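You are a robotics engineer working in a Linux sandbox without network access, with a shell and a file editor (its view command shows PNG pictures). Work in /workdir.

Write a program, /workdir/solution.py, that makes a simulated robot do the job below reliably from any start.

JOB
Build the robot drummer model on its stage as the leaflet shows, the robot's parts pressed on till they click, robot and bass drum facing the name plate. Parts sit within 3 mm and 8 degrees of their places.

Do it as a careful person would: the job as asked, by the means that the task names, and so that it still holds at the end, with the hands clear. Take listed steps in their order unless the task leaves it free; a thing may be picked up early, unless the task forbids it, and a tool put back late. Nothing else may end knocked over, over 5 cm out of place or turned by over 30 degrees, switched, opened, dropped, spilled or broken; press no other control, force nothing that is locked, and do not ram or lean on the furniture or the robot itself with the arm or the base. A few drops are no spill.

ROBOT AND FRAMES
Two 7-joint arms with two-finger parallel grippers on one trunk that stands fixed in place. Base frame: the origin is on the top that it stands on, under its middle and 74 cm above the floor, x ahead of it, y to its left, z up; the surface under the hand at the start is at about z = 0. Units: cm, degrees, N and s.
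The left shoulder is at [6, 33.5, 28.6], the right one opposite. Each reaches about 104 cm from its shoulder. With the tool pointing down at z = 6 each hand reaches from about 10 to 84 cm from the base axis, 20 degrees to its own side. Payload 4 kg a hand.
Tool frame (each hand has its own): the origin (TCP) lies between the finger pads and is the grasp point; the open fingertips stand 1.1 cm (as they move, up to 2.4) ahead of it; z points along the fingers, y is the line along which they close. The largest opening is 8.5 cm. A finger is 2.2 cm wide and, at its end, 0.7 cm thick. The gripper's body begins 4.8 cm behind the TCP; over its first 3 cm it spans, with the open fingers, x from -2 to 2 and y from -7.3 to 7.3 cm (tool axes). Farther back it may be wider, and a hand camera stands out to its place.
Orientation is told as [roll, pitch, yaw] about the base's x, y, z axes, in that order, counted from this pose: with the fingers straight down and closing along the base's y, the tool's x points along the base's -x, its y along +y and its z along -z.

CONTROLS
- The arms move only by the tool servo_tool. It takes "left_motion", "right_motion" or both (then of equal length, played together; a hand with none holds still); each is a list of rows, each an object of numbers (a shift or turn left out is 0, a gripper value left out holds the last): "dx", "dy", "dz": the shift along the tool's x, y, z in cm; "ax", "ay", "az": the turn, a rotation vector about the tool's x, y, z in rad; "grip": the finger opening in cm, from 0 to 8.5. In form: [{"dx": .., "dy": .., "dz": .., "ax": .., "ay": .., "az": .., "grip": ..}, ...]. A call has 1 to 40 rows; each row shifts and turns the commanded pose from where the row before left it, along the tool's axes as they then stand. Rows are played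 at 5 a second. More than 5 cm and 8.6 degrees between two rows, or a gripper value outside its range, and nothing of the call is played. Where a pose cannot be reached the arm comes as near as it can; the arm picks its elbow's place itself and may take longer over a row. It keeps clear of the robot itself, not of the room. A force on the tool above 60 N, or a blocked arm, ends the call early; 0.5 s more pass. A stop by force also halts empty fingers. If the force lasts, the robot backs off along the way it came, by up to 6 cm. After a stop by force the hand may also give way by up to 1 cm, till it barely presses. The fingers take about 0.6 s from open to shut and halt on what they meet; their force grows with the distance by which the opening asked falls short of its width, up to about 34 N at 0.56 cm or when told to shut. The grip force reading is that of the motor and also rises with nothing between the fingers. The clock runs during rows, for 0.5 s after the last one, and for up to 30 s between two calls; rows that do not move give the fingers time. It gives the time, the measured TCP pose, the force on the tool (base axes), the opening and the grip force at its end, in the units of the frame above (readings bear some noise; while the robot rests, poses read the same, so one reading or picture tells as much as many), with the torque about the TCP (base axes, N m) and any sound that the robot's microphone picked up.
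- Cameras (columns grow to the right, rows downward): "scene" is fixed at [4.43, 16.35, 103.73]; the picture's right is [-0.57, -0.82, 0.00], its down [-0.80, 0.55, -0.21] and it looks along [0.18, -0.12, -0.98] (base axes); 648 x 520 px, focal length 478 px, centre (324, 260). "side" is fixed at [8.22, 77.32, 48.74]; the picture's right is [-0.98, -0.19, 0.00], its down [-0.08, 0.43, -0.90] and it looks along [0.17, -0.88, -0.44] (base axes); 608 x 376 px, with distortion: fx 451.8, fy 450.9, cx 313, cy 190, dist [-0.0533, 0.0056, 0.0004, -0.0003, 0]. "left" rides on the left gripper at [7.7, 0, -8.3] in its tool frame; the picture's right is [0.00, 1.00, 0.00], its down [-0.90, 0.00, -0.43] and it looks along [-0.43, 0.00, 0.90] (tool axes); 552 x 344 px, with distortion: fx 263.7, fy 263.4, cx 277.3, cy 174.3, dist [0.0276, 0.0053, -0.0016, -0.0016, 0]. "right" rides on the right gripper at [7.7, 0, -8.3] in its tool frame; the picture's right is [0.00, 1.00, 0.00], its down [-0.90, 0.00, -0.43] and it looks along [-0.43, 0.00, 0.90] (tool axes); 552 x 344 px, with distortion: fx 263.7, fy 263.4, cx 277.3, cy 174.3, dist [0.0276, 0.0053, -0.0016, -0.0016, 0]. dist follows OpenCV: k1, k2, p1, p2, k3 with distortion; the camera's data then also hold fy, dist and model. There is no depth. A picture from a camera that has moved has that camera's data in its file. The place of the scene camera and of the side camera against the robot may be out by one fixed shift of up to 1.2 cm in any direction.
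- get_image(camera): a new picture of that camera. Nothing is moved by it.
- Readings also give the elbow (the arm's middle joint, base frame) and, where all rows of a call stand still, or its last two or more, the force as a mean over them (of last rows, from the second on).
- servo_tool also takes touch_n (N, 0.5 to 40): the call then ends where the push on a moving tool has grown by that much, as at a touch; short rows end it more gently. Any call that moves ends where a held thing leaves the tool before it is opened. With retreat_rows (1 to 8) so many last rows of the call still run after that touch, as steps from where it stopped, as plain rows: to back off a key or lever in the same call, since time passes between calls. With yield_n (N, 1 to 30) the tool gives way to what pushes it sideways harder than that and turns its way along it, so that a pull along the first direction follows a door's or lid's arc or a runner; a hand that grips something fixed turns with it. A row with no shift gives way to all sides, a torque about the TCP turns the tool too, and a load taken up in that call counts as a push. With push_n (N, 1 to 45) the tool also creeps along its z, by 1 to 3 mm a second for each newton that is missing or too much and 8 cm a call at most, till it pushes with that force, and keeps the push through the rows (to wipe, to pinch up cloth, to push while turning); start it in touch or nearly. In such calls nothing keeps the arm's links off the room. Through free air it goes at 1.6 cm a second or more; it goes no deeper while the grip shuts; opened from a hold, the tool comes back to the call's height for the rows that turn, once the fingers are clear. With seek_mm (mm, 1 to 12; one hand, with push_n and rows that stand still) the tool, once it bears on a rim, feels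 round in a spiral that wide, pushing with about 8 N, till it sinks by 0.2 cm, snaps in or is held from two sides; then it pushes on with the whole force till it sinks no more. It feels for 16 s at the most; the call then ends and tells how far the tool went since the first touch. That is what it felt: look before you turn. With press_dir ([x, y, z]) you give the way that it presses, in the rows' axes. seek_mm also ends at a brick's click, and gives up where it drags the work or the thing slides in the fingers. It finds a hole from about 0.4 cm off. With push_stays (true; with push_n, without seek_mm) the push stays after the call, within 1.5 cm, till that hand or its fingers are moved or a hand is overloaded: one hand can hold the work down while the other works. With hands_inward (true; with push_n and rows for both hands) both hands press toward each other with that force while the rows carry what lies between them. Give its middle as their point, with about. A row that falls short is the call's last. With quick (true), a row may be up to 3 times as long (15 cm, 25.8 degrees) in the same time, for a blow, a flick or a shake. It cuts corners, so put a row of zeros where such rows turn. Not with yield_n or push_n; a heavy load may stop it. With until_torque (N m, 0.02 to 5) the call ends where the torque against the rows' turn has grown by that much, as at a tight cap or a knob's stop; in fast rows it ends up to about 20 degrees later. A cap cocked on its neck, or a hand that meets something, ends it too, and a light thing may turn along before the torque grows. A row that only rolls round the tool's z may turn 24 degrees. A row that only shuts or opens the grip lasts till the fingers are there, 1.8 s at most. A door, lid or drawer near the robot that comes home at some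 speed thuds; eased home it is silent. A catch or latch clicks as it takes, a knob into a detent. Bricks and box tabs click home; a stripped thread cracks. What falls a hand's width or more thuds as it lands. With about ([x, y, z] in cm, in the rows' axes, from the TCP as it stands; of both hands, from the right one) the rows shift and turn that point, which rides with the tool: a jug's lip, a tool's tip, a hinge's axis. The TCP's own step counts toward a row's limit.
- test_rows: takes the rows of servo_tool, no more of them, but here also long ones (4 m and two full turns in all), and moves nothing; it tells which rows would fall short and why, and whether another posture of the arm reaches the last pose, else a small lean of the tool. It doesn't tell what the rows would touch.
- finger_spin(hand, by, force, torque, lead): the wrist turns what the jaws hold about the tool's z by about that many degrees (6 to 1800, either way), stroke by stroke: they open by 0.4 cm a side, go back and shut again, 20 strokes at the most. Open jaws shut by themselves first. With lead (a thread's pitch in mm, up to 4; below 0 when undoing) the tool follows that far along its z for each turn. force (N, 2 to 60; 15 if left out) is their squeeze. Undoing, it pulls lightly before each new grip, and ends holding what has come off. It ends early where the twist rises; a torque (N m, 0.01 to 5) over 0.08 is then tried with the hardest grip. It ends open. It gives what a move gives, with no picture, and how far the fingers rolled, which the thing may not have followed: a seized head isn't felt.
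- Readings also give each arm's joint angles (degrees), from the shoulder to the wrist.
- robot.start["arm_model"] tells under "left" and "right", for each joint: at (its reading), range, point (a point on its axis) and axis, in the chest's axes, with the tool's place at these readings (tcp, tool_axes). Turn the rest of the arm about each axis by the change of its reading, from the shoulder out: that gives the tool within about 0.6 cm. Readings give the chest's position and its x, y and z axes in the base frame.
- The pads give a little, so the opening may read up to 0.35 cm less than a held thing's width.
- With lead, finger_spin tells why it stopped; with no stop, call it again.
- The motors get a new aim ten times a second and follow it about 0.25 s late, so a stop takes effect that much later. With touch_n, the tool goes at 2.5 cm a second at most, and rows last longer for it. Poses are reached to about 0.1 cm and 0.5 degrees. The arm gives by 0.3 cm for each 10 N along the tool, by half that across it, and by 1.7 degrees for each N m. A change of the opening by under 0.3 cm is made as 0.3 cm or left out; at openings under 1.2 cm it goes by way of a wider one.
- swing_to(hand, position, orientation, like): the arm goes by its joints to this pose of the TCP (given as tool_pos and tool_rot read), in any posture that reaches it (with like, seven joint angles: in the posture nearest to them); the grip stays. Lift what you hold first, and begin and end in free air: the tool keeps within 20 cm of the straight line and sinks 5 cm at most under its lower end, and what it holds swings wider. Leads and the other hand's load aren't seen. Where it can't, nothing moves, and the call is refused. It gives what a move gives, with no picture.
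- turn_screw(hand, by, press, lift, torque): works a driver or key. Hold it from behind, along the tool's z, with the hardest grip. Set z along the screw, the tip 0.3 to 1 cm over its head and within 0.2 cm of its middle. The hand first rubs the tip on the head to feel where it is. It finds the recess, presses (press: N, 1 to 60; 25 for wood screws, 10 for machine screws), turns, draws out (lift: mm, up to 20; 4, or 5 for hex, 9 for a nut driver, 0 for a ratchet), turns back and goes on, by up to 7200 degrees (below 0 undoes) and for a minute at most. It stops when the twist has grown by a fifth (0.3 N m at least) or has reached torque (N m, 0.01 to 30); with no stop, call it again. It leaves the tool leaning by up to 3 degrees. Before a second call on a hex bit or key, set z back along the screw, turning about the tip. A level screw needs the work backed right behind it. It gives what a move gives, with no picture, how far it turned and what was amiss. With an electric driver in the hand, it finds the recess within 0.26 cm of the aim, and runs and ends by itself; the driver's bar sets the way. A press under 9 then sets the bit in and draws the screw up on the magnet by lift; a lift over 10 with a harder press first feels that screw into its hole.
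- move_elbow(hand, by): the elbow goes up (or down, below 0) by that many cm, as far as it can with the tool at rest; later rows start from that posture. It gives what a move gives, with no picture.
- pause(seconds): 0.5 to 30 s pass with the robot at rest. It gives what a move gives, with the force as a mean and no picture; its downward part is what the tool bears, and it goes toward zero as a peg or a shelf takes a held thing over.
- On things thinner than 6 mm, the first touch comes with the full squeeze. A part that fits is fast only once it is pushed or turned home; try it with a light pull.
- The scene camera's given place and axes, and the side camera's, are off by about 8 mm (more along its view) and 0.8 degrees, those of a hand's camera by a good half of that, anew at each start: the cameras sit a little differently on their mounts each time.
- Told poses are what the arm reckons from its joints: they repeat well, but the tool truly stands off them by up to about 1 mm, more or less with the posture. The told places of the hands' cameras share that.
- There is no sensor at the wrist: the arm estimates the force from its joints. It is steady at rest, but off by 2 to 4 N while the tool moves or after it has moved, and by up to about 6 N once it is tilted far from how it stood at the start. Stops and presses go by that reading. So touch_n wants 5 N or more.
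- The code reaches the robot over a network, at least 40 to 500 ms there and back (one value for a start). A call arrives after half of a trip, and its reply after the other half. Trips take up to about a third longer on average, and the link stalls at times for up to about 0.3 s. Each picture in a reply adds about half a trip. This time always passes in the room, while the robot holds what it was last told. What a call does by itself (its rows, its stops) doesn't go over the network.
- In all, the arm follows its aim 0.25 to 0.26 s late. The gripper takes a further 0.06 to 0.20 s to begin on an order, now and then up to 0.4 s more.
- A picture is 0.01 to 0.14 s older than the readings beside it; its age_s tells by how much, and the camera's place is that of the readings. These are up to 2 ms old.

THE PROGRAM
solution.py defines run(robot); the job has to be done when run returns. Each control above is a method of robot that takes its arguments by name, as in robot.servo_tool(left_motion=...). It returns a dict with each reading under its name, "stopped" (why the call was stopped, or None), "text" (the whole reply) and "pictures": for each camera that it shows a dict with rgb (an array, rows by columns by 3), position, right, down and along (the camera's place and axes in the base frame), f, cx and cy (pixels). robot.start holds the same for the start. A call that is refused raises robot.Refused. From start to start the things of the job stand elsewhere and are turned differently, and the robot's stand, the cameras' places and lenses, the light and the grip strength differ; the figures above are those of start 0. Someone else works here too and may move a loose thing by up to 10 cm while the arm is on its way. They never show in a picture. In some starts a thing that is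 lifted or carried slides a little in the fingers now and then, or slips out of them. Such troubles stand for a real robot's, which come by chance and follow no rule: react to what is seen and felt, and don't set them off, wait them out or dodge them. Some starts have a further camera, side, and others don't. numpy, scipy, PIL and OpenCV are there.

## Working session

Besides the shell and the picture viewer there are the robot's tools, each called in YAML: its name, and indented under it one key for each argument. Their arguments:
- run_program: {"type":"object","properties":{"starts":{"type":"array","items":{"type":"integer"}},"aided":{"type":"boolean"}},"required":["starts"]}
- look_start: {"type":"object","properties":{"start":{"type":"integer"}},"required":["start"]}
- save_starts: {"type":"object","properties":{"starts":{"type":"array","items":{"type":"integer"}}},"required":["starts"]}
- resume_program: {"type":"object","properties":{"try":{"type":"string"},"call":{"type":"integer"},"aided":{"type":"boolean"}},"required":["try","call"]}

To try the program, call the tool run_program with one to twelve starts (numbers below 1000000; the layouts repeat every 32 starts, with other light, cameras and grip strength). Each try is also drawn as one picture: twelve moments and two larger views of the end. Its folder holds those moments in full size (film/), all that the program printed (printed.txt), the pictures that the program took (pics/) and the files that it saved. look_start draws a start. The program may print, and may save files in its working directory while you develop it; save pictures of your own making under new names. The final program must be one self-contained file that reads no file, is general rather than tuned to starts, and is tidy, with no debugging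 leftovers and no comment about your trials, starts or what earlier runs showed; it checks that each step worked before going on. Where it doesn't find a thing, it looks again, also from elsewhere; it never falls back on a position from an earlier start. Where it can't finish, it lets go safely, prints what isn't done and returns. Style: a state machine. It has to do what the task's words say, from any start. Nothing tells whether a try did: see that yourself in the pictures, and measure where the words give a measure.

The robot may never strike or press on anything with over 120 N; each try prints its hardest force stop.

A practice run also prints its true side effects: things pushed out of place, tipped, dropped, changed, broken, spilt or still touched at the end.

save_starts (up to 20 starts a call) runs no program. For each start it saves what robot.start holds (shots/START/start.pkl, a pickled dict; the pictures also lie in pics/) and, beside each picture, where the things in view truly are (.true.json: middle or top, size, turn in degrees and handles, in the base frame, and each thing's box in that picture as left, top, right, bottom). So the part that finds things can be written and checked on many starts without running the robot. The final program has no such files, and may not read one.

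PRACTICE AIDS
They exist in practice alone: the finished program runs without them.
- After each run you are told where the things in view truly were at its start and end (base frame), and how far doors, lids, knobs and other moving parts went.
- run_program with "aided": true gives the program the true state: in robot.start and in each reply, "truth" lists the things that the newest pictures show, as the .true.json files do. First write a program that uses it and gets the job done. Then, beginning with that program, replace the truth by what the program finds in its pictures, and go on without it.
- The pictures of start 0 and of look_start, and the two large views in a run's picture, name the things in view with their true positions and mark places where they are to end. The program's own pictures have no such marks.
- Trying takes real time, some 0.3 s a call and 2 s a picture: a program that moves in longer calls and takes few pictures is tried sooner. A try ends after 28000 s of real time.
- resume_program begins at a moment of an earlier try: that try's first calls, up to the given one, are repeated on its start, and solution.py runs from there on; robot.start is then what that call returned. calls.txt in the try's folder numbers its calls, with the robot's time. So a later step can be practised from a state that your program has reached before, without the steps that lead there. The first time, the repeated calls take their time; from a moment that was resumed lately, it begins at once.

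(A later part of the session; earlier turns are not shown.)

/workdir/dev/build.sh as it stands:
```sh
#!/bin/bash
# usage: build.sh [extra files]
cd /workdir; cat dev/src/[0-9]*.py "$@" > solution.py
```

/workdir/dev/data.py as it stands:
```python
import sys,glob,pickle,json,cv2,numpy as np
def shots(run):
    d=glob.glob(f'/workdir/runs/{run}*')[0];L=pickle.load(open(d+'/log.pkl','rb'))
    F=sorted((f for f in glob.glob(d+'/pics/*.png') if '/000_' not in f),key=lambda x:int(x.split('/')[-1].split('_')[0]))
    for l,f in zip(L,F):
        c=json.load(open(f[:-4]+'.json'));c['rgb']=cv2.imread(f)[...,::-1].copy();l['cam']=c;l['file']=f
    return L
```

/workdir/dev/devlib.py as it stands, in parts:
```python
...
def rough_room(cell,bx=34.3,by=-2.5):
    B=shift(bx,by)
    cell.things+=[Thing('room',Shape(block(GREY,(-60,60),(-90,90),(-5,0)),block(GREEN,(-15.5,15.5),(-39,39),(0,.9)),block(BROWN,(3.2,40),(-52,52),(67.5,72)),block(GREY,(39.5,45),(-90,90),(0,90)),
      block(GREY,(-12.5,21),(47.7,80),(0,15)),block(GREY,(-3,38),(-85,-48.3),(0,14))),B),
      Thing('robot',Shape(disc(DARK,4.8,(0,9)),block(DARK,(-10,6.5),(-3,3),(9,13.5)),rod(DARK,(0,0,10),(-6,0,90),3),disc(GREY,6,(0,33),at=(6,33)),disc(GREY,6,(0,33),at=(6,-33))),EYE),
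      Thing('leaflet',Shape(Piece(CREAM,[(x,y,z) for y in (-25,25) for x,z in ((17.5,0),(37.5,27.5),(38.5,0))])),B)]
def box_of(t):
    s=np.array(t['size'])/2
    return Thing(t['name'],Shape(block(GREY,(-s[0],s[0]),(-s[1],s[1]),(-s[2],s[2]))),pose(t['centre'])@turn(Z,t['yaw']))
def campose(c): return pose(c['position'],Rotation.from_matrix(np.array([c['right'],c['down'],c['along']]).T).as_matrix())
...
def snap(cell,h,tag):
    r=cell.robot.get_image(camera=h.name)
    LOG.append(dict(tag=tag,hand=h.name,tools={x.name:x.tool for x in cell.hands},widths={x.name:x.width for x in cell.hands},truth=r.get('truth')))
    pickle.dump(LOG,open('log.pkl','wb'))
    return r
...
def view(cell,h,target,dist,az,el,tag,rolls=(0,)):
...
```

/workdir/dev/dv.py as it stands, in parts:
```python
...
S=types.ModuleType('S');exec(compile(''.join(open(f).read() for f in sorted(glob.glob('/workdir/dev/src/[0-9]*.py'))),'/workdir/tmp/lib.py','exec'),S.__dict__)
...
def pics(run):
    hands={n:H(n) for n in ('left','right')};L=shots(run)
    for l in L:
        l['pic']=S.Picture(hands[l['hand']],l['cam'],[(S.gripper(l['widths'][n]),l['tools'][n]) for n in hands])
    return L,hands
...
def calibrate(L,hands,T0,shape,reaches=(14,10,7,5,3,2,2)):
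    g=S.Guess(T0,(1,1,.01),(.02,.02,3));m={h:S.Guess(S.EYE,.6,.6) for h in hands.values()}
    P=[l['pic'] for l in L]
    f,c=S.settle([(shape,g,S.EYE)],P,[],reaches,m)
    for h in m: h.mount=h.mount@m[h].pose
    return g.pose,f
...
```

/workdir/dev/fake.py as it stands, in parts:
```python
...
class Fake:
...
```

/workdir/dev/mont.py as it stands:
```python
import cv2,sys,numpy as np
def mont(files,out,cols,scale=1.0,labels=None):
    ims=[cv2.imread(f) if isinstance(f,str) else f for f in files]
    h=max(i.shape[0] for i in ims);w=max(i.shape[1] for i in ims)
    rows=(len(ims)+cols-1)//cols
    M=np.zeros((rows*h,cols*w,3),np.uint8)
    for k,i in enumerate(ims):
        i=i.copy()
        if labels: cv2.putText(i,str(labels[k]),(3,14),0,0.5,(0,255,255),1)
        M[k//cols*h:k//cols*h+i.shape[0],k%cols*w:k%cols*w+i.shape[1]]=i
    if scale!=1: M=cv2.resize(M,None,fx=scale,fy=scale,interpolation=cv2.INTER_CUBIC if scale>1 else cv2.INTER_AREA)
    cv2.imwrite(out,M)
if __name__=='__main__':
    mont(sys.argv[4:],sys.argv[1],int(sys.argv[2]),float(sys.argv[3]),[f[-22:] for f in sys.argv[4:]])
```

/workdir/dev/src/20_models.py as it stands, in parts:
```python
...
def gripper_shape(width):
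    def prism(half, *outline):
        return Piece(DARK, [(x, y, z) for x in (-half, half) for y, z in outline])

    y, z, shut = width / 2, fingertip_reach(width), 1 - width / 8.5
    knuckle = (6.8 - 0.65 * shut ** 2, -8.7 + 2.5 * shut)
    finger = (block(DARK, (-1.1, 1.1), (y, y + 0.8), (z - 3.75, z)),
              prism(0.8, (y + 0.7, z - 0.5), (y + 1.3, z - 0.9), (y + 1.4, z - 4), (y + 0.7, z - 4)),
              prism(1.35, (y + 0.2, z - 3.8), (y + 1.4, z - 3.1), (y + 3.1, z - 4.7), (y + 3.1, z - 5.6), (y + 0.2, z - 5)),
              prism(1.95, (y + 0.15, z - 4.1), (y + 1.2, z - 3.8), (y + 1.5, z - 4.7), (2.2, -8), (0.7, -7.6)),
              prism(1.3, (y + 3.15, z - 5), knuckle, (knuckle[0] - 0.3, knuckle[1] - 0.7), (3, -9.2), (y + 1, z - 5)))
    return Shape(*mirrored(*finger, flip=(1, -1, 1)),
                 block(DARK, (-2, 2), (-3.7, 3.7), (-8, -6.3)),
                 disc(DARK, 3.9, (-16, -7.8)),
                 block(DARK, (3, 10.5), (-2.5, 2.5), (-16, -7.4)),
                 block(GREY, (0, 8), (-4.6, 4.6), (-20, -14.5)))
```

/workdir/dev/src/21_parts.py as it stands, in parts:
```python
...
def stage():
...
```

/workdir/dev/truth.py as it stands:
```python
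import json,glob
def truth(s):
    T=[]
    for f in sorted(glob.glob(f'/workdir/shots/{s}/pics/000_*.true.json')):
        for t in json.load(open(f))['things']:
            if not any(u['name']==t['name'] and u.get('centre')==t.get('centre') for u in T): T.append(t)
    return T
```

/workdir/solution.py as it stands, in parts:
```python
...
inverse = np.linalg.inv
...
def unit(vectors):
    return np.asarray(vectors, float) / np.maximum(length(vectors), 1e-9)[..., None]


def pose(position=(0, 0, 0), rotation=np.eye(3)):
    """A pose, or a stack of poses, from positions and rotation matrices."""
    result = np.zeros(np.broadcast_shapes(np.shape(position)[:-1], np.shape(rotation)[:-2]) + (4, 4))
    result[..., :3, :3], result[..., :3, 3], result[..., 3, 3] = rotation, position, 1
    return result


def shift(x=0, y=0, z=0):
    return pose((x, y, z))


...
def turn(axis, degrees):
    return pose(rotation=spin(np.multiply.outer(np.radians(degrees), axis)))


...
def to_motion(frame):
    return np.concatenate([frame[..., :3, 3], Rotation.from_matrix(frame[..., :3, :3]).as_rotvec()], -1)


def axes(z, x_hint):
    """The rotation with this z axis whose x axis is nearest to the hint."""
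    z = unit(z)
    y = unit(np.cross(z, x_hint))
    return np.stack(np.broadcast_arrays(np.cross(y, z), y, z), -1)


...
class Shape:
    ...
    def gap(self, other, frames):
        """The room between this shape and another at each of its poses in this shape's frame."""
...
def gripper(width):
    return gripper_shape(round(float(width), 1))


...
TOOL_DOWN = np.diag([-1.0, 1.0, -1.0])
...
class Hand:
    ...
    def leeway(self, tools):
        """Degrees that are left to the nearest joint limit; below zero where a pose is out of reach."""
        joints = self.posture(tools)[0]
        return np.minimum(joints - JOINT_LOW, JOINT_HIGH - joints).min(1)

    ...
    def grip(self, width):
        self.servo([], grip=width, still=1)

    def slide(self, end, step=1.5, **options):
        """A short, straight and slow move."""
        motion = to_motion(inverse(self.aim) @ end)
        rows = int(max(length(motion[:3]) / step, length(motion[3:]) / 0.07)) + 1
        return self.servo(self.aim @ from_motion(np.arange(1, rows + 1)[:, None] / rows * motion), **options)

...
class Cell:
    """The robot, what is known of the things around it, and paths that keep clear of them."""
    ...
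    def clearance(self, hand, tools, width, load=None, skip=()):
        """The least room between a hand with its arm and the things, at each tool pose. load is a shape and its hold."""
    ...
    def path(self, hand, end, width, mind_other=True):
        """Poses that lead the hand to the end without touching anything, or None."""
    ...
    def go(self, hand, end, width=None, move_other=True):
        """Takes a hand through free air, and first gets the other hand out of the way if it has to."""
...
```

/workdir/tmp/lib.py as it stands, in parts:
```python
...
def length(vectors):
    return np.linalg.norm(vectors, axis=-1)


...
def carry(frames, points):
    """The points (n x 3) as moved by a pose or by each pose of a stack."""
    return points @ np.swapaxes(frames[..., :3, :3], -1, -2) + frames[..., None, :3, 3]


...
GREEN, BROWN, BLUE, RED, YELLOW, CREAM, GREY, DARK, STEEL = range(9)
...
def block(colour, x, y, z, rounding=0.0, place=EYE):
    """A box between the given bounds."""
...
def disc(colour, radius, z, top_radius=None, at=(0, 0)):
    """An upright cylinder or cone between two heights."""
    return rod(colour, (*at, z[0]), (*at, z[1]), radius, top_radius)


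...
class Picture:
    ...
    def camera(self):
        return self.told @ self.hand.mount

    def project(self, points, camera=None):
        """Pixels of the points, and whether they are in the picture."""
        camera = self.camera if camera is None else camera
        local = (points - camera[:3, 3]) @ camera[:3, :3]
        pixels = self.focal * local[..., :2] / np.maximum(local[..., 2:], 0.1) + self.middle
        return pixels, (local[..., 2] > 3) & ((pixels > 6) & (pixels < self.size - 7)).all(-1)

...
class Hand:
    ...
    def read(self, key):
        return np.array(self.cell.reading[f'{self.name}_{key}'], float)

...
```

View /workdir/tmp/a.png

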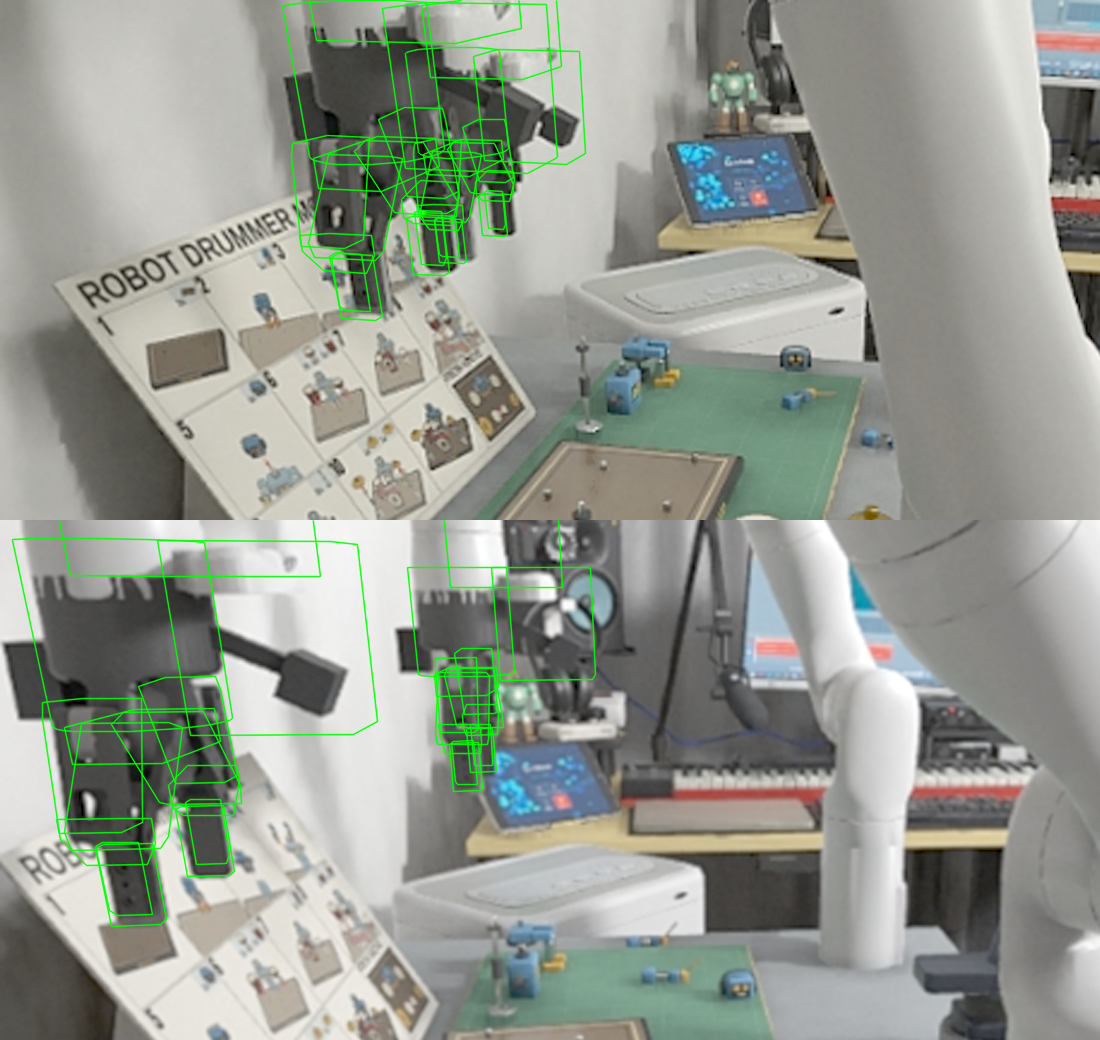

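```bash
cd /workdir && cat > /tmp/exp2.py <<'E'
def run(robot):
    cell=Cell(robot);L,R=cell.hands;rough_room(cell);t0=time.time()
    for h in cell.hands: h.cam=inverse(h.tool)@campose(robot.start['pictures'][h.name])
    parts=[t for t in robot.start['truth'] if 'leaflet' not in t['name'] and 'board' not in t['name']]
    cell.things+=[box_of(t) for t in parts]
    park=lambda h:cell.go(h,pose((33,30*h.side,24),TOOL_DOWN)@turn(Z,90))
    park(L)
    for h in (R,L):
        for az,el,ro,d in ((180,60,0,26),(90*h.side,45,0,26),(135*h.side,80,90,22),(30*h.side,70,0,24),(-120*h.side,70,0,26),(150*h.side,42,0,24)):
            view(cell,h,(37.3,-2.5,2.5),d,az,el,'stage',(ro,ro+180))
        park(h)
    for h in (R,L):
        for tg,az,el,d in (((40,52*h.side,5),-90*h.side,35,36),((35,52*h.side,5),-140*h.side,45,36),((35,48*h.side,5),-100*h.side,75,32)):
            view(cell,h,tg,d,az,el,'furn',(0,180))
        park(h)
    # gripper photos
    for yaw in (0,90,180):
        cell.go(R,pose((35,-10,14),TOOL_DOWN)@turn(Z,yaw),1.2)
        if yaw==0: view(cell,L,(35,-10,24),24,90,5,'grip',(0,180))
        else: snap(cell,L,'grip')
    park(L)
    def tool(c,ap,cl): return pose(c,axes(ap,np.cross(cl,ap)))
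    rots=Rotation.random(4000,random_state=1).as_matrix()
    a=unit((1,1,0))
    cfg=[('arm',tool((0,.3,.78)+a*1.9,-a,Z),1.5,tool((0,-2.85,.3+2.45),-Z,X),1.2),
         ('tom',tool((0,0,.9-2.3),Z,X),3,tool((0,0,2+2.3),-Z,Y),3)]
    for name,A,wa,B,wb in cfg:
        best=None
        for fa in (0,180):
          for fb in (0,180):
            P=pose((33,0,19),rots);TA=P@A@turn(Z,fa);TB=P@B@turn(Z,fb)
            g=gripper(wa).gap(gripper(wb+1.5),(inverse(TA[0])@TB[0])[None])[0]
            s=np.minimum(R.leeway(TA),L.leeway(TB));k=np.argsort(-s)[:40]
            s=s[k]+3*np.minimum(np.minimum(cell.clearance(R,TA[k],3),cell.clearance(L,TB[k],3)),3)+10*min(g,1.5)
            print(name,fa,fb,g,s.max())
            if best is None or s.max()>best[0]: best=(s.max(),TA[k[s.argmax()]],TB[k[s.argmax()]])
        _,TA,TB=best;print(TA.round(2),TB.round(2))
        try:
            cell.go(R,TA,wa);R.load=True;R.load=None
            cell.go(L,TB@shift(z=-8),wb+1.5,move_other=False);snap(cell,L,name);snap(cell,R,name)
            for back in (4,2,1,0):
                st=L.slide(TB@shift(z=-back),still=2);print(name,back,st,to_motion(inverse(TB@shift(z=-back))@L.tool).round(2),to_motion(inverse(TA)@R.tool).round(2),cell.reading['text'][:200] if st else '')
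            L.grip(wb);snap(cell,L,name);snap(cell,R,name);print(L.width,R.width)
            R.grip(wa+1.5);print(R.slide(TA@shift(z=-8),still=1));L.slide(TB@shift(z=-6))
        except Setback as e: print(name,e)
        park(R);park(L)
    print('done',cell.reading['clock'],time.time()-t0,time.process_time())
E
dev/build.sh dev/devlib.py /tmp/exp2.py && cat > /tmp/f.py <<'E'
import sys,os;sys.path[:0]=['/workdir','/workdir/dev']
import solution as S
from fake import Fake
os.chdir('/tmp');S.run(Fake(14,S))
E
dev/py /tmp/f.py
```

```text
arm 0 0 1.3041630983352661 41.02844529983602
arm 0 180 1.3041630983352661 41.02844529983602
arm 180 0 1.3041630983352661 43.74496828012768
arm 180 180 1.3041630983352661 43.74496828012768
[[ 0.75 -0.56 -0.36 34.34]
 [-0.19 -0.7   0.68 -0.94]
 [-0.63 -0.45 -0.64 20.56]
 [ 0.    0.    0.    1.  ]] [[ 0.78 -0.28 -0.56 32.3 ]
 [-0.62 -0.35 -0.7   3.7 ]
 [ 0.    0.9  -0.45 20.21]
 [ 0.    0.    0.    1.  ]]
arm 4 None [-0. -0. -0.  0. -0. -0.] [ 0. -0. -0. -0.  0. -0.] 
arm 2 None [-0. -0. -0.  0. -0. -0.] [ 0. -0. -0. -0.  0. -0.] 
arm 1 None [-0. -0. -0.  0. -0. -0.] [ 0. -0. -0. -0.  0. -0.] 
arm 0 None [-0. -0. -0.  0. -0. -0.] [ 0. -0. -0. -0.  0. -0.] 
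1.2 1.5
None
tom 0 0 1.149999976158142 15.446118827972981
tom 0 180 1.149999976158142 15.446118827972981
tom 180 0 1.149999976158142 15.446118827972981
tom 180 180 1.149999976158142 15.446118827972981
[[-5.600e-01  8.300e-01  2.000e-02  3.297e+01]
 [-2.400e-01 -1.900e-01  9.500e-01 -1.330e+00]
 [ 8.000e-01  5.200e-01  3.000e-01  1.858e+01]
 [ 0.000e+00  0.000e+00  0.000e+00  1.000e+00]] [[-8.30e-01  5.60e-01 -2.00e-02  3.31e+01]
 [ 1.90e-01  2.40e-01 -9.50e-01  4.10e+00]
 [-5.20e-01 -8.00e-01 -3.00e-01  2.03e+01]
 [ 0.00e+00  0.00e+00  0.00e+00  1.00e+00]]
tom no way for the right hand
done 169.4 1.6616854667663574 1.903813229
```

```bash
cd /workdir && sed -i 's/P=pose((33,0,19),rots)/P=pose(np.random.default_rng(0).uniform((30,-8,13),(44,8,24),(4000,3)),rots)/' /tmp/exp2.py && dev/build.sh dev/devlib.py /tmp/exp2.py && dev/py /tmp/f.py | grep -v '^ *\[' | tail -12
```

```text
arm 4 None [-0. -0. -0.  0. -0.  0.] [ 0. -0.  0. -0.  0.  0.] 
arm 2 None [-0. -0. -0.  0. -0.  0.] [ 0. -0.  0. -0.  0.  0.] 
arm 1 None [-0. -0. -0.  0. -0.  0.] [ 0. -0.  0. -0.  0.  0.] 
arm 0 None [-0. -0. -0.  0. -0.  0.] [ 0. -0.  0. -0.  0.  0.] 
1.2 1.5
None
tom 0 0 1.149999976158142 26.29016436369011
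tom 0 180 1.149999976158142 27.971050306524617
tom 180 0 1.149999976158142 26.343502318125203
tom 180 180 1.149999976158142 27.971050306524617
tom no way for the right hand
done 169.2 1.7790536880493164 2.00097743
```

run_program:
  starts: [14]
  aided: true

```text
start 14: the program ran to its end; ended at 200 s after 79 calls; force stops 0; side effects: none; picture: runs/014_start14/film.png
truly, at the start (base frame, cm): model stage middle [37.3, -2.5, 2.2], turned -90.0 degrees; model bass drum middle [42.8, 17.5, 5.3], turned -90.0 degrees; small model tom middle [13.8, 4.0, 1.4], turned -123.0 degrees; large model tom middle [24.5, 40.6, 2.0], turned 179.0 degrees; model floor tom middle [43.3, 30.0, 3.5], turned -90.0 degrees; model snare drum middle [33.3, 23.5, 3.4], turned -90.0 degrees; model cymbal stand middle [33.3, 14.5, 6.3], turned -90.0 degrees; large model cymbal middle [20.6, 21.5, 1.7], turned 56.0 degrees; model cymbal stand middle [45.3, -19.5, 6.3], turned -90.0 degrees; small model cymbal middle [13.1, -7.0, 0.8], turned 16.0 degrees; seated robot legs middle [43.4, -35.5, 3.7], turned -90.0 degrees; robot torso middle [43.8, -27.0, 3.6], turned -90.0 degrees; robot arm middle [28.2, -21.5, 2.4], turned -90.0 degrees; robot arm middle [28.2, -29.0, 2.4], turned -90.0 degrees; robot head middle [21.0, -29.3, 2.2], turned -10.0 degrees; drummer leaflet middle [63.3, -4.4, 13.3], turned -89.0 degrees
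truly, at the end (base frame, cm): model stage middle [37.3, -2.5, 2.2], turned -90.0 degrees; model bass drum middle [42.8, 17.5, 5.3], turned -90.0 degrees; small model tom middle [13.8, 4.0, 1.4], turned -123.0 degrees; large model tom middle [24.5, 40.6, 2.0], turned 179.0 degrees; model floor tom middle [43.3, 30.0, 3.5], turned -90.0 degrees; model snare drum middle [33.3, 23.5, 3.4], turned -90.0 degrees; model cymbal stand middle [33.3, 14.5, 6.3], turned -90.0 degrees; large model cymbal middle [20.6, 21.5, 1.7], turned 56.0 degrees; model cymbal stand middle [45.3, -19.5, 6.3], turned -90.0 degrees; small model cymbal middle [13.1, -7.0, 0.8], turned 16.0 degrees; seated robot legs middle [43.4, -35.5, 3.7], turned -90.0 degrees; robot torso middle [43.8, -27.0, 3.6], turned -90.0 degrees; robot arm middle [28.2, -21.5, 2.4], turned -90.0 degrees; robot arm middle [28.2, -29.0, 2.4], turned -90.0 degrees; robot head middle [21.0, -29.3, 2.2], turned -10.0 degrees; teal band t-shirt middle [37.7, 56.9, 3.6], its own corners (two of the hem, then the upper outer ends) [[37.3, 64.8, 0.5], [38.1, 57.6, 0.5], [27.9, 52.0, 0.5], [45.4, 62.4, 0.5]], the middle of its top edge [35.4, 48.5, 0.9], 21% lying open
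truly, parts that move: cooler swing button slides from 0 (shut) to 1 (open) mm: -0 at the start, -0 to -0 on the way, -0 at the end
arm 0 0 1.3041630983352661 41.275685143387975
arm 0 180 1.3041630983352661 41.275685143387975
arm 180 0 1.3041630983352661 47.57683974989054
arm 180 180 1.3041630983352661 47.57683974989054
[[ 0.86 -0.43 -0.26 39.17]
 [-0.18 -0.74  0.65 -6.97]
 [-0.47 -0.51 -0.72 20.96]
 [ 0.    0.    0.    1.  ]] [[ 0.79 -0.43 -0.43 37.03]
 [-0.58 -0.33 -0.74 -2.44]
 [ 0.17  0.84 -0.51 20.06]
 [ 0.    0.    0.    1.  ]]
arm 4 None [-0.04 -0.05  0.02  0.    0.   -0.  ] [ 0.03 -0.1  -0.03 -0.    0.01 -0.  ] 
arm 2 None [-0.04 -0.   -0.04  0.    0.   -0.  ] [ 0.03 -0.11 -0.03 -0.    0.01 -0.  ] 
arm 1 None [-0.03 -0.03 -0.01  0.    0.   -0.  ] [ 0.03 -0.11 -0.03 -0.    0.01 -0.  ] 
arm 0 None [-0.04 -0.04  0.    0.    0.   -0.  ] [ 0.03 -0.1  -0.03 -0.    0.01 -0.  ] 
1.16 1.53
None
tom 0 0 1.149999976158142 26.29016436369011
tom 0 180 1.149999976158142 27.971050306524617
tom 180 0 1.149999976158142 26.343502318125203
tom 180 180 1.149999976158142 27.971050306524617
[[ 9.900e-01 -1.500e-01  0.000e+00  4.271e+01]
 [ 1.000e-02  6.000e-02  1.000e+00 -2.650e+00]
 [-1.500e-01 -9.900e-01  6.000e-02  1.914e+01]
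 [ 0.000e+00  0.000e+00  0.000e+00  1.000e+00]] [[-1.500e-01  9.900e-01 -0.000e+00  4.272e+01]
 [ 6.000e-02  1.000e-02 -1.000e+00  3.040e+00]
 [-9.900e-01 -1.500e-01 -6.000e-02  1.947e+01]
 [ 0.000e+00  0.000e+00  0.000e+00  1.000e+00]]
tom no way for the right hand
done 199.4 145.61241507530212 2.924449049
```

```bash
cd /workdir && cat >> dev/dv.py <<'E'
def wire(pic,placed,scale=1.5,gamma=.6):
    im=cv2.resize(pic.rgb[...,::-1].copy(),None,fx=scale,fy=scale,interpolation=cv2.INTER_CUBIC)
    im=(255*(im/255.)**gamma).astype(np.uint8)
    for sh,fr in placed:
      for p in sh.pieces:
        P=S.carry(fr,p.points);loc=(P-pic.camera[:3,3])@pic.camera[:3,2]
        if loc.min()<2: continue
        uv=pic.project(P)[0]*scale
        cv2.polylines(im,[cv2.convexHull(np.int32(uv))],True,(0,255,0),1,cv2.LINE_AA)
    return im
E
python3 - <<'E'
p='/workdir/dev/src/20_models.py';s=open(p).read()
s=s.replace("""                 disc(DARK, 3.9, (-16, -7.8)),
                 block(DARK, (3, 10.5), (-2.5, 2.5), (-16, -7.4)),
                 block(GREY, (0, 8), (-4.6, 4.6), (-20, -14.5)))""","""                 disc(DARK, 3.9, (-16, -7.8)),
                 block(DARK, (-5.4, -3), (-1.5, 1.5), (-12.5, -8.5)),
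                 block(DARK, (3, 9.8), (-2, 2), (-12.5, -7.6)),
                 block(GREY, (0, 7.5), (-4.6, 4.6), (-18, -14.5)))""")
open(p,'w').write(s)
E
cat > /tmp/a.py <<'E'
from dv import *
L,h=pics('014_start14')
T,f=calibrate(L[:12],h,S.shift(37.3,-2.5,.9)@S.turn(S.Z,-90),S.stage())
print([(i,l['tag'],l['hand']) for i,l in enumerate(L)][12:])
ims=[wire(l['pic'],[(S.gripper(l['widths']['right']),l['tools']['right'])],1.4)[:,120:650] for l in L if l['tag']=='grip']
ims+=[wire(l['pic'],[(S.gripper(l['widths'][o]),l['tools'][o])],1.4)[:,120:650] for l in L if l['tag']=='arm' for o in [{'left':'right','right':'left'}[l['hand']]]][1:]
mont(ims,'tmp/a.png',3)
mont([wire(l['pic'],[],1) for l in L if l['tag']=='furn'],'tmp/b.png',3)
E
dev/py /tmp/a.py
```

```text
[(12, 'furn', 'right'), (13, 'furn', 'right'), (14, 'furn', 'left'), (15, 'furn', 'left'), (16, 'grip', 'left'), (17, 'grip', 'left'), (18, 'grip', 'left'), (19, 'arm', 'left'), (20, 'arm', 'right'), (21, 'arm', 'left'), (22, 'arm', 'right')]
```

View /workdir/tmp/a.png

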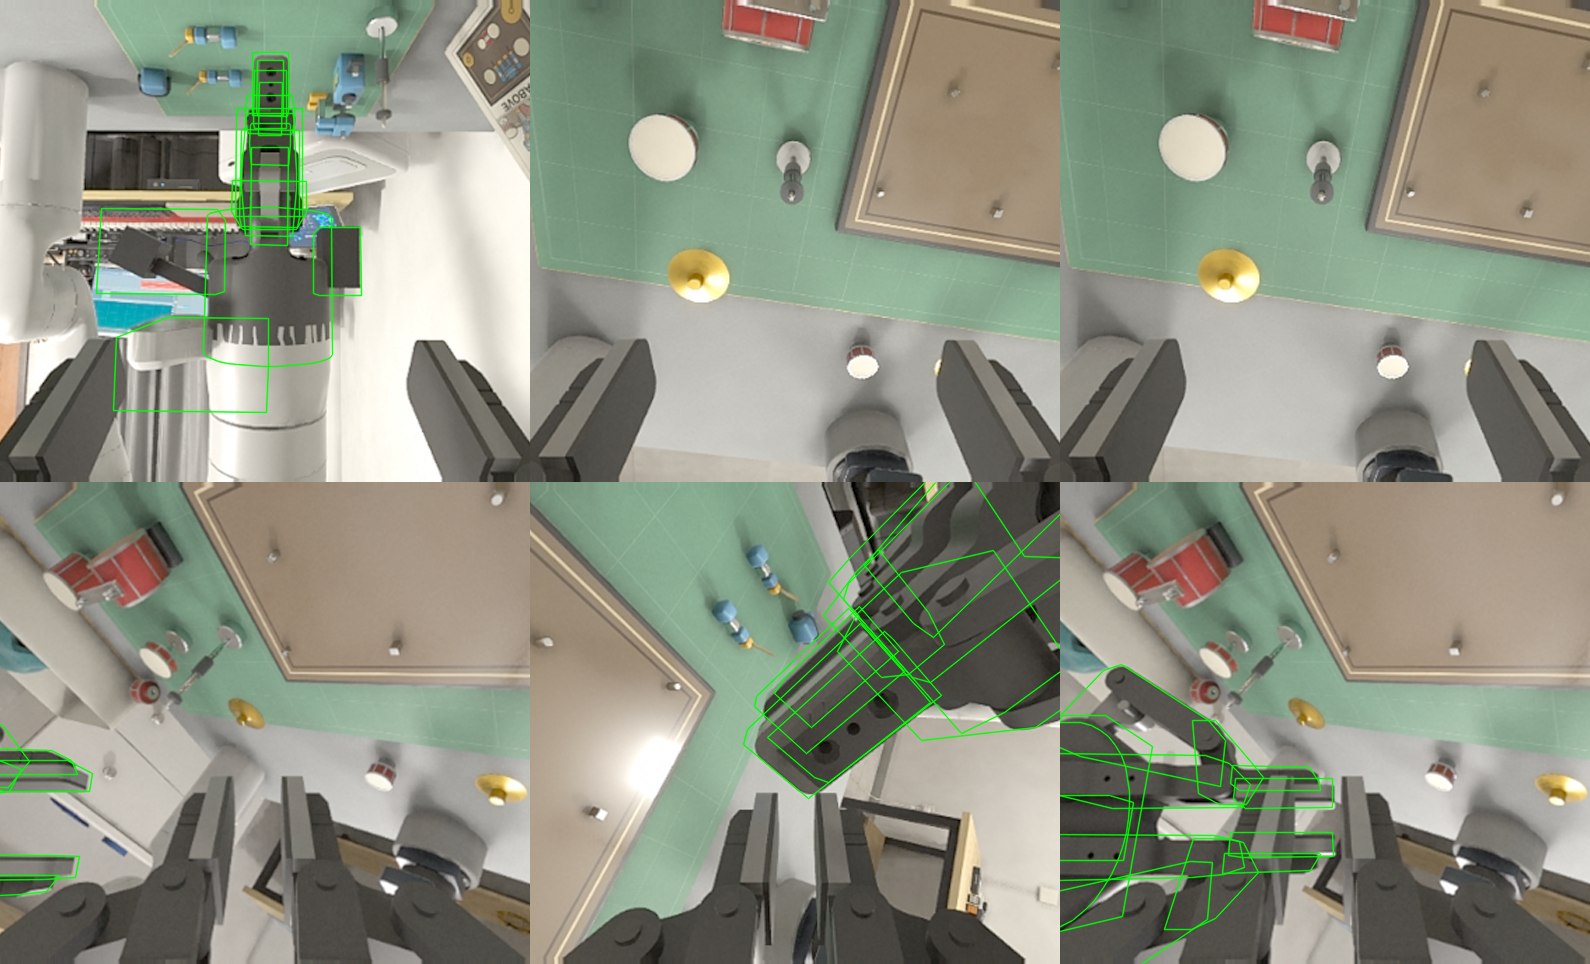

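View /workdir/tmp/b.png

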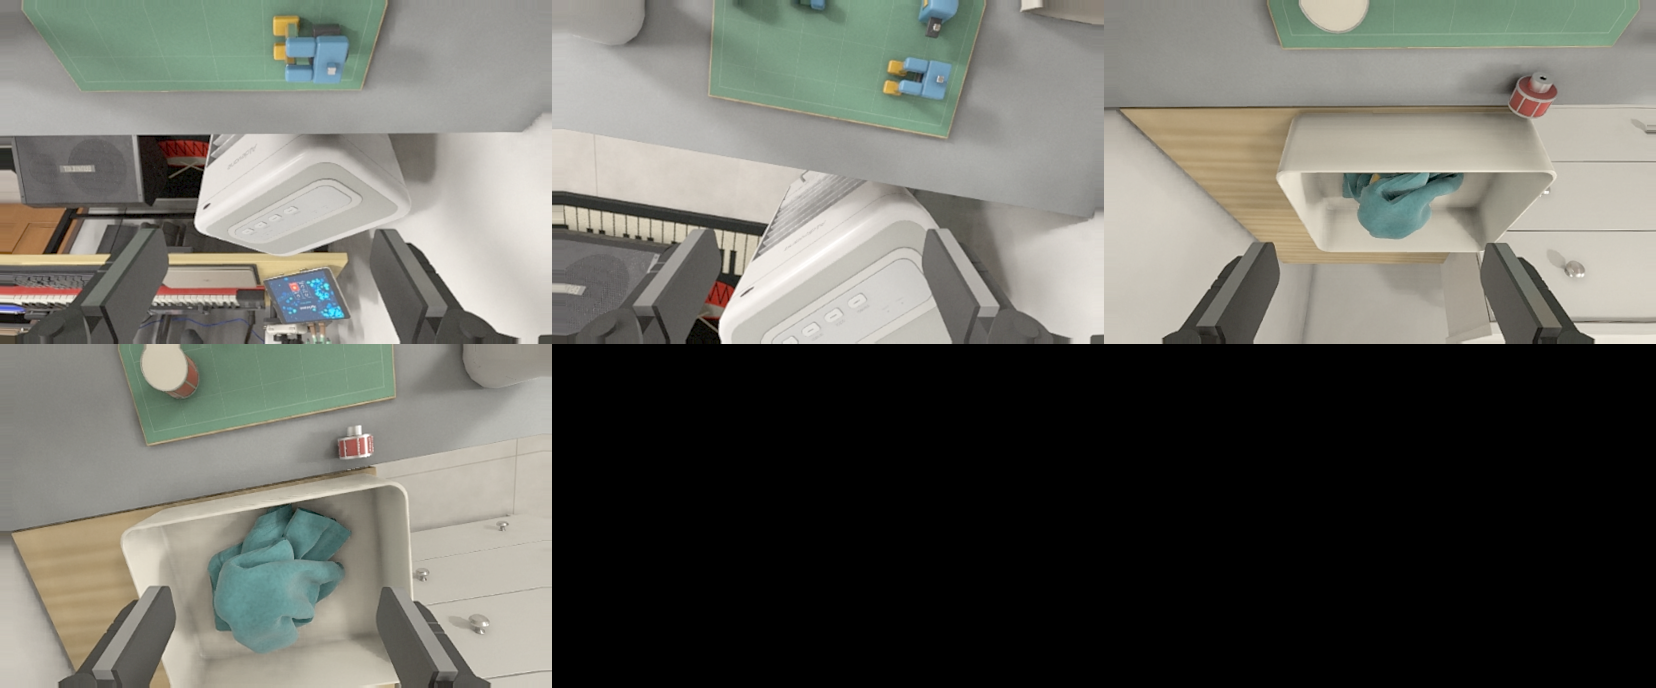

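```bash
cd /workdir && cat > /tmp/a.py <<'E'
from dv import *
L,h=pics('014_start14')
T,f=calibrate(L[:12],h,S.shift(37.3,-2.5,.9)@S.turn(S.Z,-90),S.stage())
def ray(i,uv):
    p=L[i]['pic'];c=p.camera;return c[:3,3],S.unit(c[:3,:3]@np.r_[(np.array(uv)-p.middle)/p.focal,1])
def tri(*obs):
    A=0;b=0
    for i,uv in obs:
        o,d=ray(i,uv);M=np.eye(3)-np.outer(d,d);A=A+M;b=b+M@o
    x=np.linalg.solve(A,b);return x,[S.length(np.cross(x-ray(i,uv)[0],ray(i,uv)[1])).round(2) for i,uv in obs]
def at(i,uv,z):
    o,d=ray(i,uv);return o+d*(z-o[2])/d[2]
print('basket',tri((14,(176,172)),(15,(125,191))),tri((14,(450,172)),(15,(404,143))))
print('table edge',at(14,(100,107),0),at(14,(400,105),0),at(12,(50,136),0),at(12,(500,131),0))
print('cooler',tri((12,(197,215)),(13,(170,318))),tri((12,(325,150)),(13,(335,192))),tri((12,(206,206)),(13,(196,292))),tri((12,(290,209)),(13,(305,300))))
print(at(12,(408,205),5),at(12,(408,205),0))
E
dev/py /tmp/a.py; cat > /tmp/b.py <<'E'
from dv import *
import collections
for n in range(32):
    T=truth(n);st=[t for t in T if t['name']=='model stage'][0];lf=[t for t in T if 'leaflet' in t['name']]
    odd=[f"{t['name'].replace('model ','')}{t['centre']} t{t['tilt']}" for t in T if t.get('tilt',0)>5 and 'leaflet' not in t['name']]
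    print(n,st['centre'][:2],st['yaw'],lf[0]['centre'][:2] if lf else None,len(T),'; '.join(odd).replace(', ',','))
E
dev/py /tmp/b.py
```

```text
basket (array([50.93, 45.57,  8.66]), [np.float64(0.01), np.float64(0.01)]) (array([21.97, 45.82,  8.63]), [np.float64(0.12), np.float64(0.12)])
table edge [61.61 44.2   0.  ] [25.68 44.21 -0.  ] [  9.59 -49.26   0.  ] [ 70.35 -48.77   0.  ]
cooler (array([ 21.85, -78.22,  -2.72]), [np.float64(0.03), np.float64(0.03)]) (array([ 45.23, -49.83,   1.81]), [np.float64(1.65), np.float64(1.65)]) (array([ 26.1 , -70.48,  -0.76]), [np.float64(0.16), np.float64(0.16)]) (array([ 42.82, -66.75,   2.  ]), [np.float64(0.06), np.float64(0.06)])
[ 61.03 -59.96   5.  ] [ 66.09 -69.01   0.  ]
0 [37.3, -2.5] -90.0 [63.4, -4.2] 16 robot arm[14.2,-23.6,0.6] t90; robot arm[24.1,-32.3,1.5] t90; robot head[27.4,-43.3,1.6] t21
1 [37.3, -2.5] -90.0 [62.1, -4.4] 16 robot torso[51.5,-31.3,1.8] t108; robot arm[16.5,-21.9,0.6] t90; robot arm[20.1,-30.5,1.5] t90; robot head[31.8,-43.4,1.6] t19
2 [38.0, -2.5] -90.0 [63.2, -2.5] 16 robot arm[14.4,-23.8,0.6] t90; robot arm[23.7,-26.8,1.5] t90; robot head[31.6,-42.8,1.8] t18
3 [39.1, 2.9] 96.0 [62.3, 0.4] 16 
4 [37.3, 2.5] -90.0 [61.0, 4.7] 16 small tom[13.5,20.2,1.5] t174; large tom[21.6,47.1,2.0] t90; robot arm[34.7,-36.5,1.5] t90
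5 [37.3, -7.5] -90.0 [63.6, -7.9] 16 cymbal stand[54.1,-22.3,4.7] t46; robot arm[18.3,-29.7,1.5] t90; robot head[30.7,-48.2,1.7] t16
6 [39.5, -3.7] 90.0 [63.6, -3.2] 16 robot arm[21.9,-22.5,1.5] t90; robot arm[27.2,-43.4,1.1] t90
7 [37.3, -2.5] -90.0 [63.2, -2.5] 16 snare drum[16.5,22.7,1.9] t79; robot torso[51.4,-30.1,1.8] t110; robot arm[16.2,-24.8,1.0] t99
8 [37.3, -7.5] -90.0 [63.3, -6.1] 16 large cymbal[18.6,9.8,1.7] t18
9 [33.9, -1.5] -91.0 [58.2, -2.5] 16 robot arm[24.7,-42.0,0.6] t90; robot arm[18.8,-26.2,1.5] t90
10 [37.3, -2.5] -90.0 [62.3, -1.1] 16 robot arm[18.8,-23.9,1.5] t90
11 [32.3, -2.5] -90.0 [58.2, -2.5] 16 cymbal stand[49.0,-16.5,4.8] t44; robot arm[13.4,-25.2,1.5] t90; robot arm[19.9,-42.0,1.0] t79
12 [37.3, -2.5] -90.0 [62.5, -2.9] 16 small cymbal[17.6,-11.2,1.4] t17; robot arm[15.4,-24.6,0.6] t90
13 [37.3, -2.5] -90.0 None 16 large tom[14.7,40.1,2.0] t90; cymbal stand[53.9,-18.6,4.8] t45
14 [37.3, -2.5] -90.0 [63.3, -4.4] 16 large tom[24.5,40.6,2.0] t90
15 [37.3, -2.5] -90.0 [62.6, -5.3] 16 small tom[14.6,14.3,1.5] t90; large cymbal[18.3,5.4,1.6] t17; robot arm[16.7,-28.2,0.6] t90
16 [37.3, -2.5] -90.0 None 16 robot arm[31.6,-43.7,0.6] t90
17 [37.3, -2.5] -90.0 None 16 robot arm[19.6,-28.8,1.5] t90; robot head[31.9,-43.1,1.7] t23
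18 [37.3, -2.5] -90.0 None 16 robot arm[24.0,-40.1,1.5] t90; robot arm[21.4,-26.8,1.5] t90
19 [37.3, -2.5] -90.0 [63.2, -2.5] 16 cymbal stand[54.2,-16.5,4.9] t42; robot arm[19.3,-27.2,1.5] t90
20 [32.3, -7.5] -90.0 [58.0, -9.8] 16 robot head[12.9,-27.8,1.9] t23
21 [37.3, -7.5] -90.0 [63.5, -0.2] 16 small cymbal[17.1,-15.0,1.3] t15; robot arm[15.4,-34.3,0.6] t90; robot arm[20.4,-26.6,1.5] t90
22 [37.3, -2.5] -90.0 [62.2, -1.7] 16 robot arm[18.1,-23.1,1.4] t92
23 [37.3, -2.5] -90.0 [63.2, -2.5] 16 small cymbal[18.1,-6.8,1.5] t21; robot torso[51.1,-28.9,2.0] t77; robot arm[18.5,-29.6,1.4] t95
24 [36.8, 2.6] -89.0 [62.1, -0.3] 16 robot arm[20.6,-19.8,1.5] t90
25 [37.3, 2.5] -90.0 [63.2, 2.5] 16 snare drum[15.8,25.4,1.9] t77; cymbal stand[53.8,-1.3,4.7] t46; robot arm[23.9,-20.6,1.5] t90; robot arm[15.9,-20.8,0.6] t90
26 [37.3, 2.5] -90.0 None 16 small cymbal[18.2,-0.2,1.5] t23; robot arm[21.4,-21.7,1.5] t90; robot head[29.8,-38.4,1.7] t25
27 [37.3, -2.5] -90.0 None 16 large cymbal[16.7,12.8,1.3] t11; cymbal stand[54.4,-8.2,5.0] t40; robot arm[23.9,-27.5,1.5] t90; robot head[25.0,-43.3,1.7] t15
28 [37.3, -2.5] -90.0 [63.4, -5.8] 16 snare drum[16.5,2.7,1.9] t77; cymbal stand[54.3,-22.3,4.8] t44; robot arm[18.3,-27.1,1.4] t79
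29 [37.3, -2.5] -90.0 [61.0, -4.0] 16 large tom[14.6,34.2,2.0] t90; robot arm[20.3,-29.8,1.5] t90; robot head[29.5,-43.4,1.7] t20
30 [37.3, -2.5] -90.0 [63.3, -0.6] 16 cymbal stand[54.1,-8.4,4.8] t46
31 [37.3, -2.5] -90.0 [62.9, 0.7] 16 small tom[12.5,19.5,1.4] t180; robot arm[24.0,-40.8,1.5] t90
```

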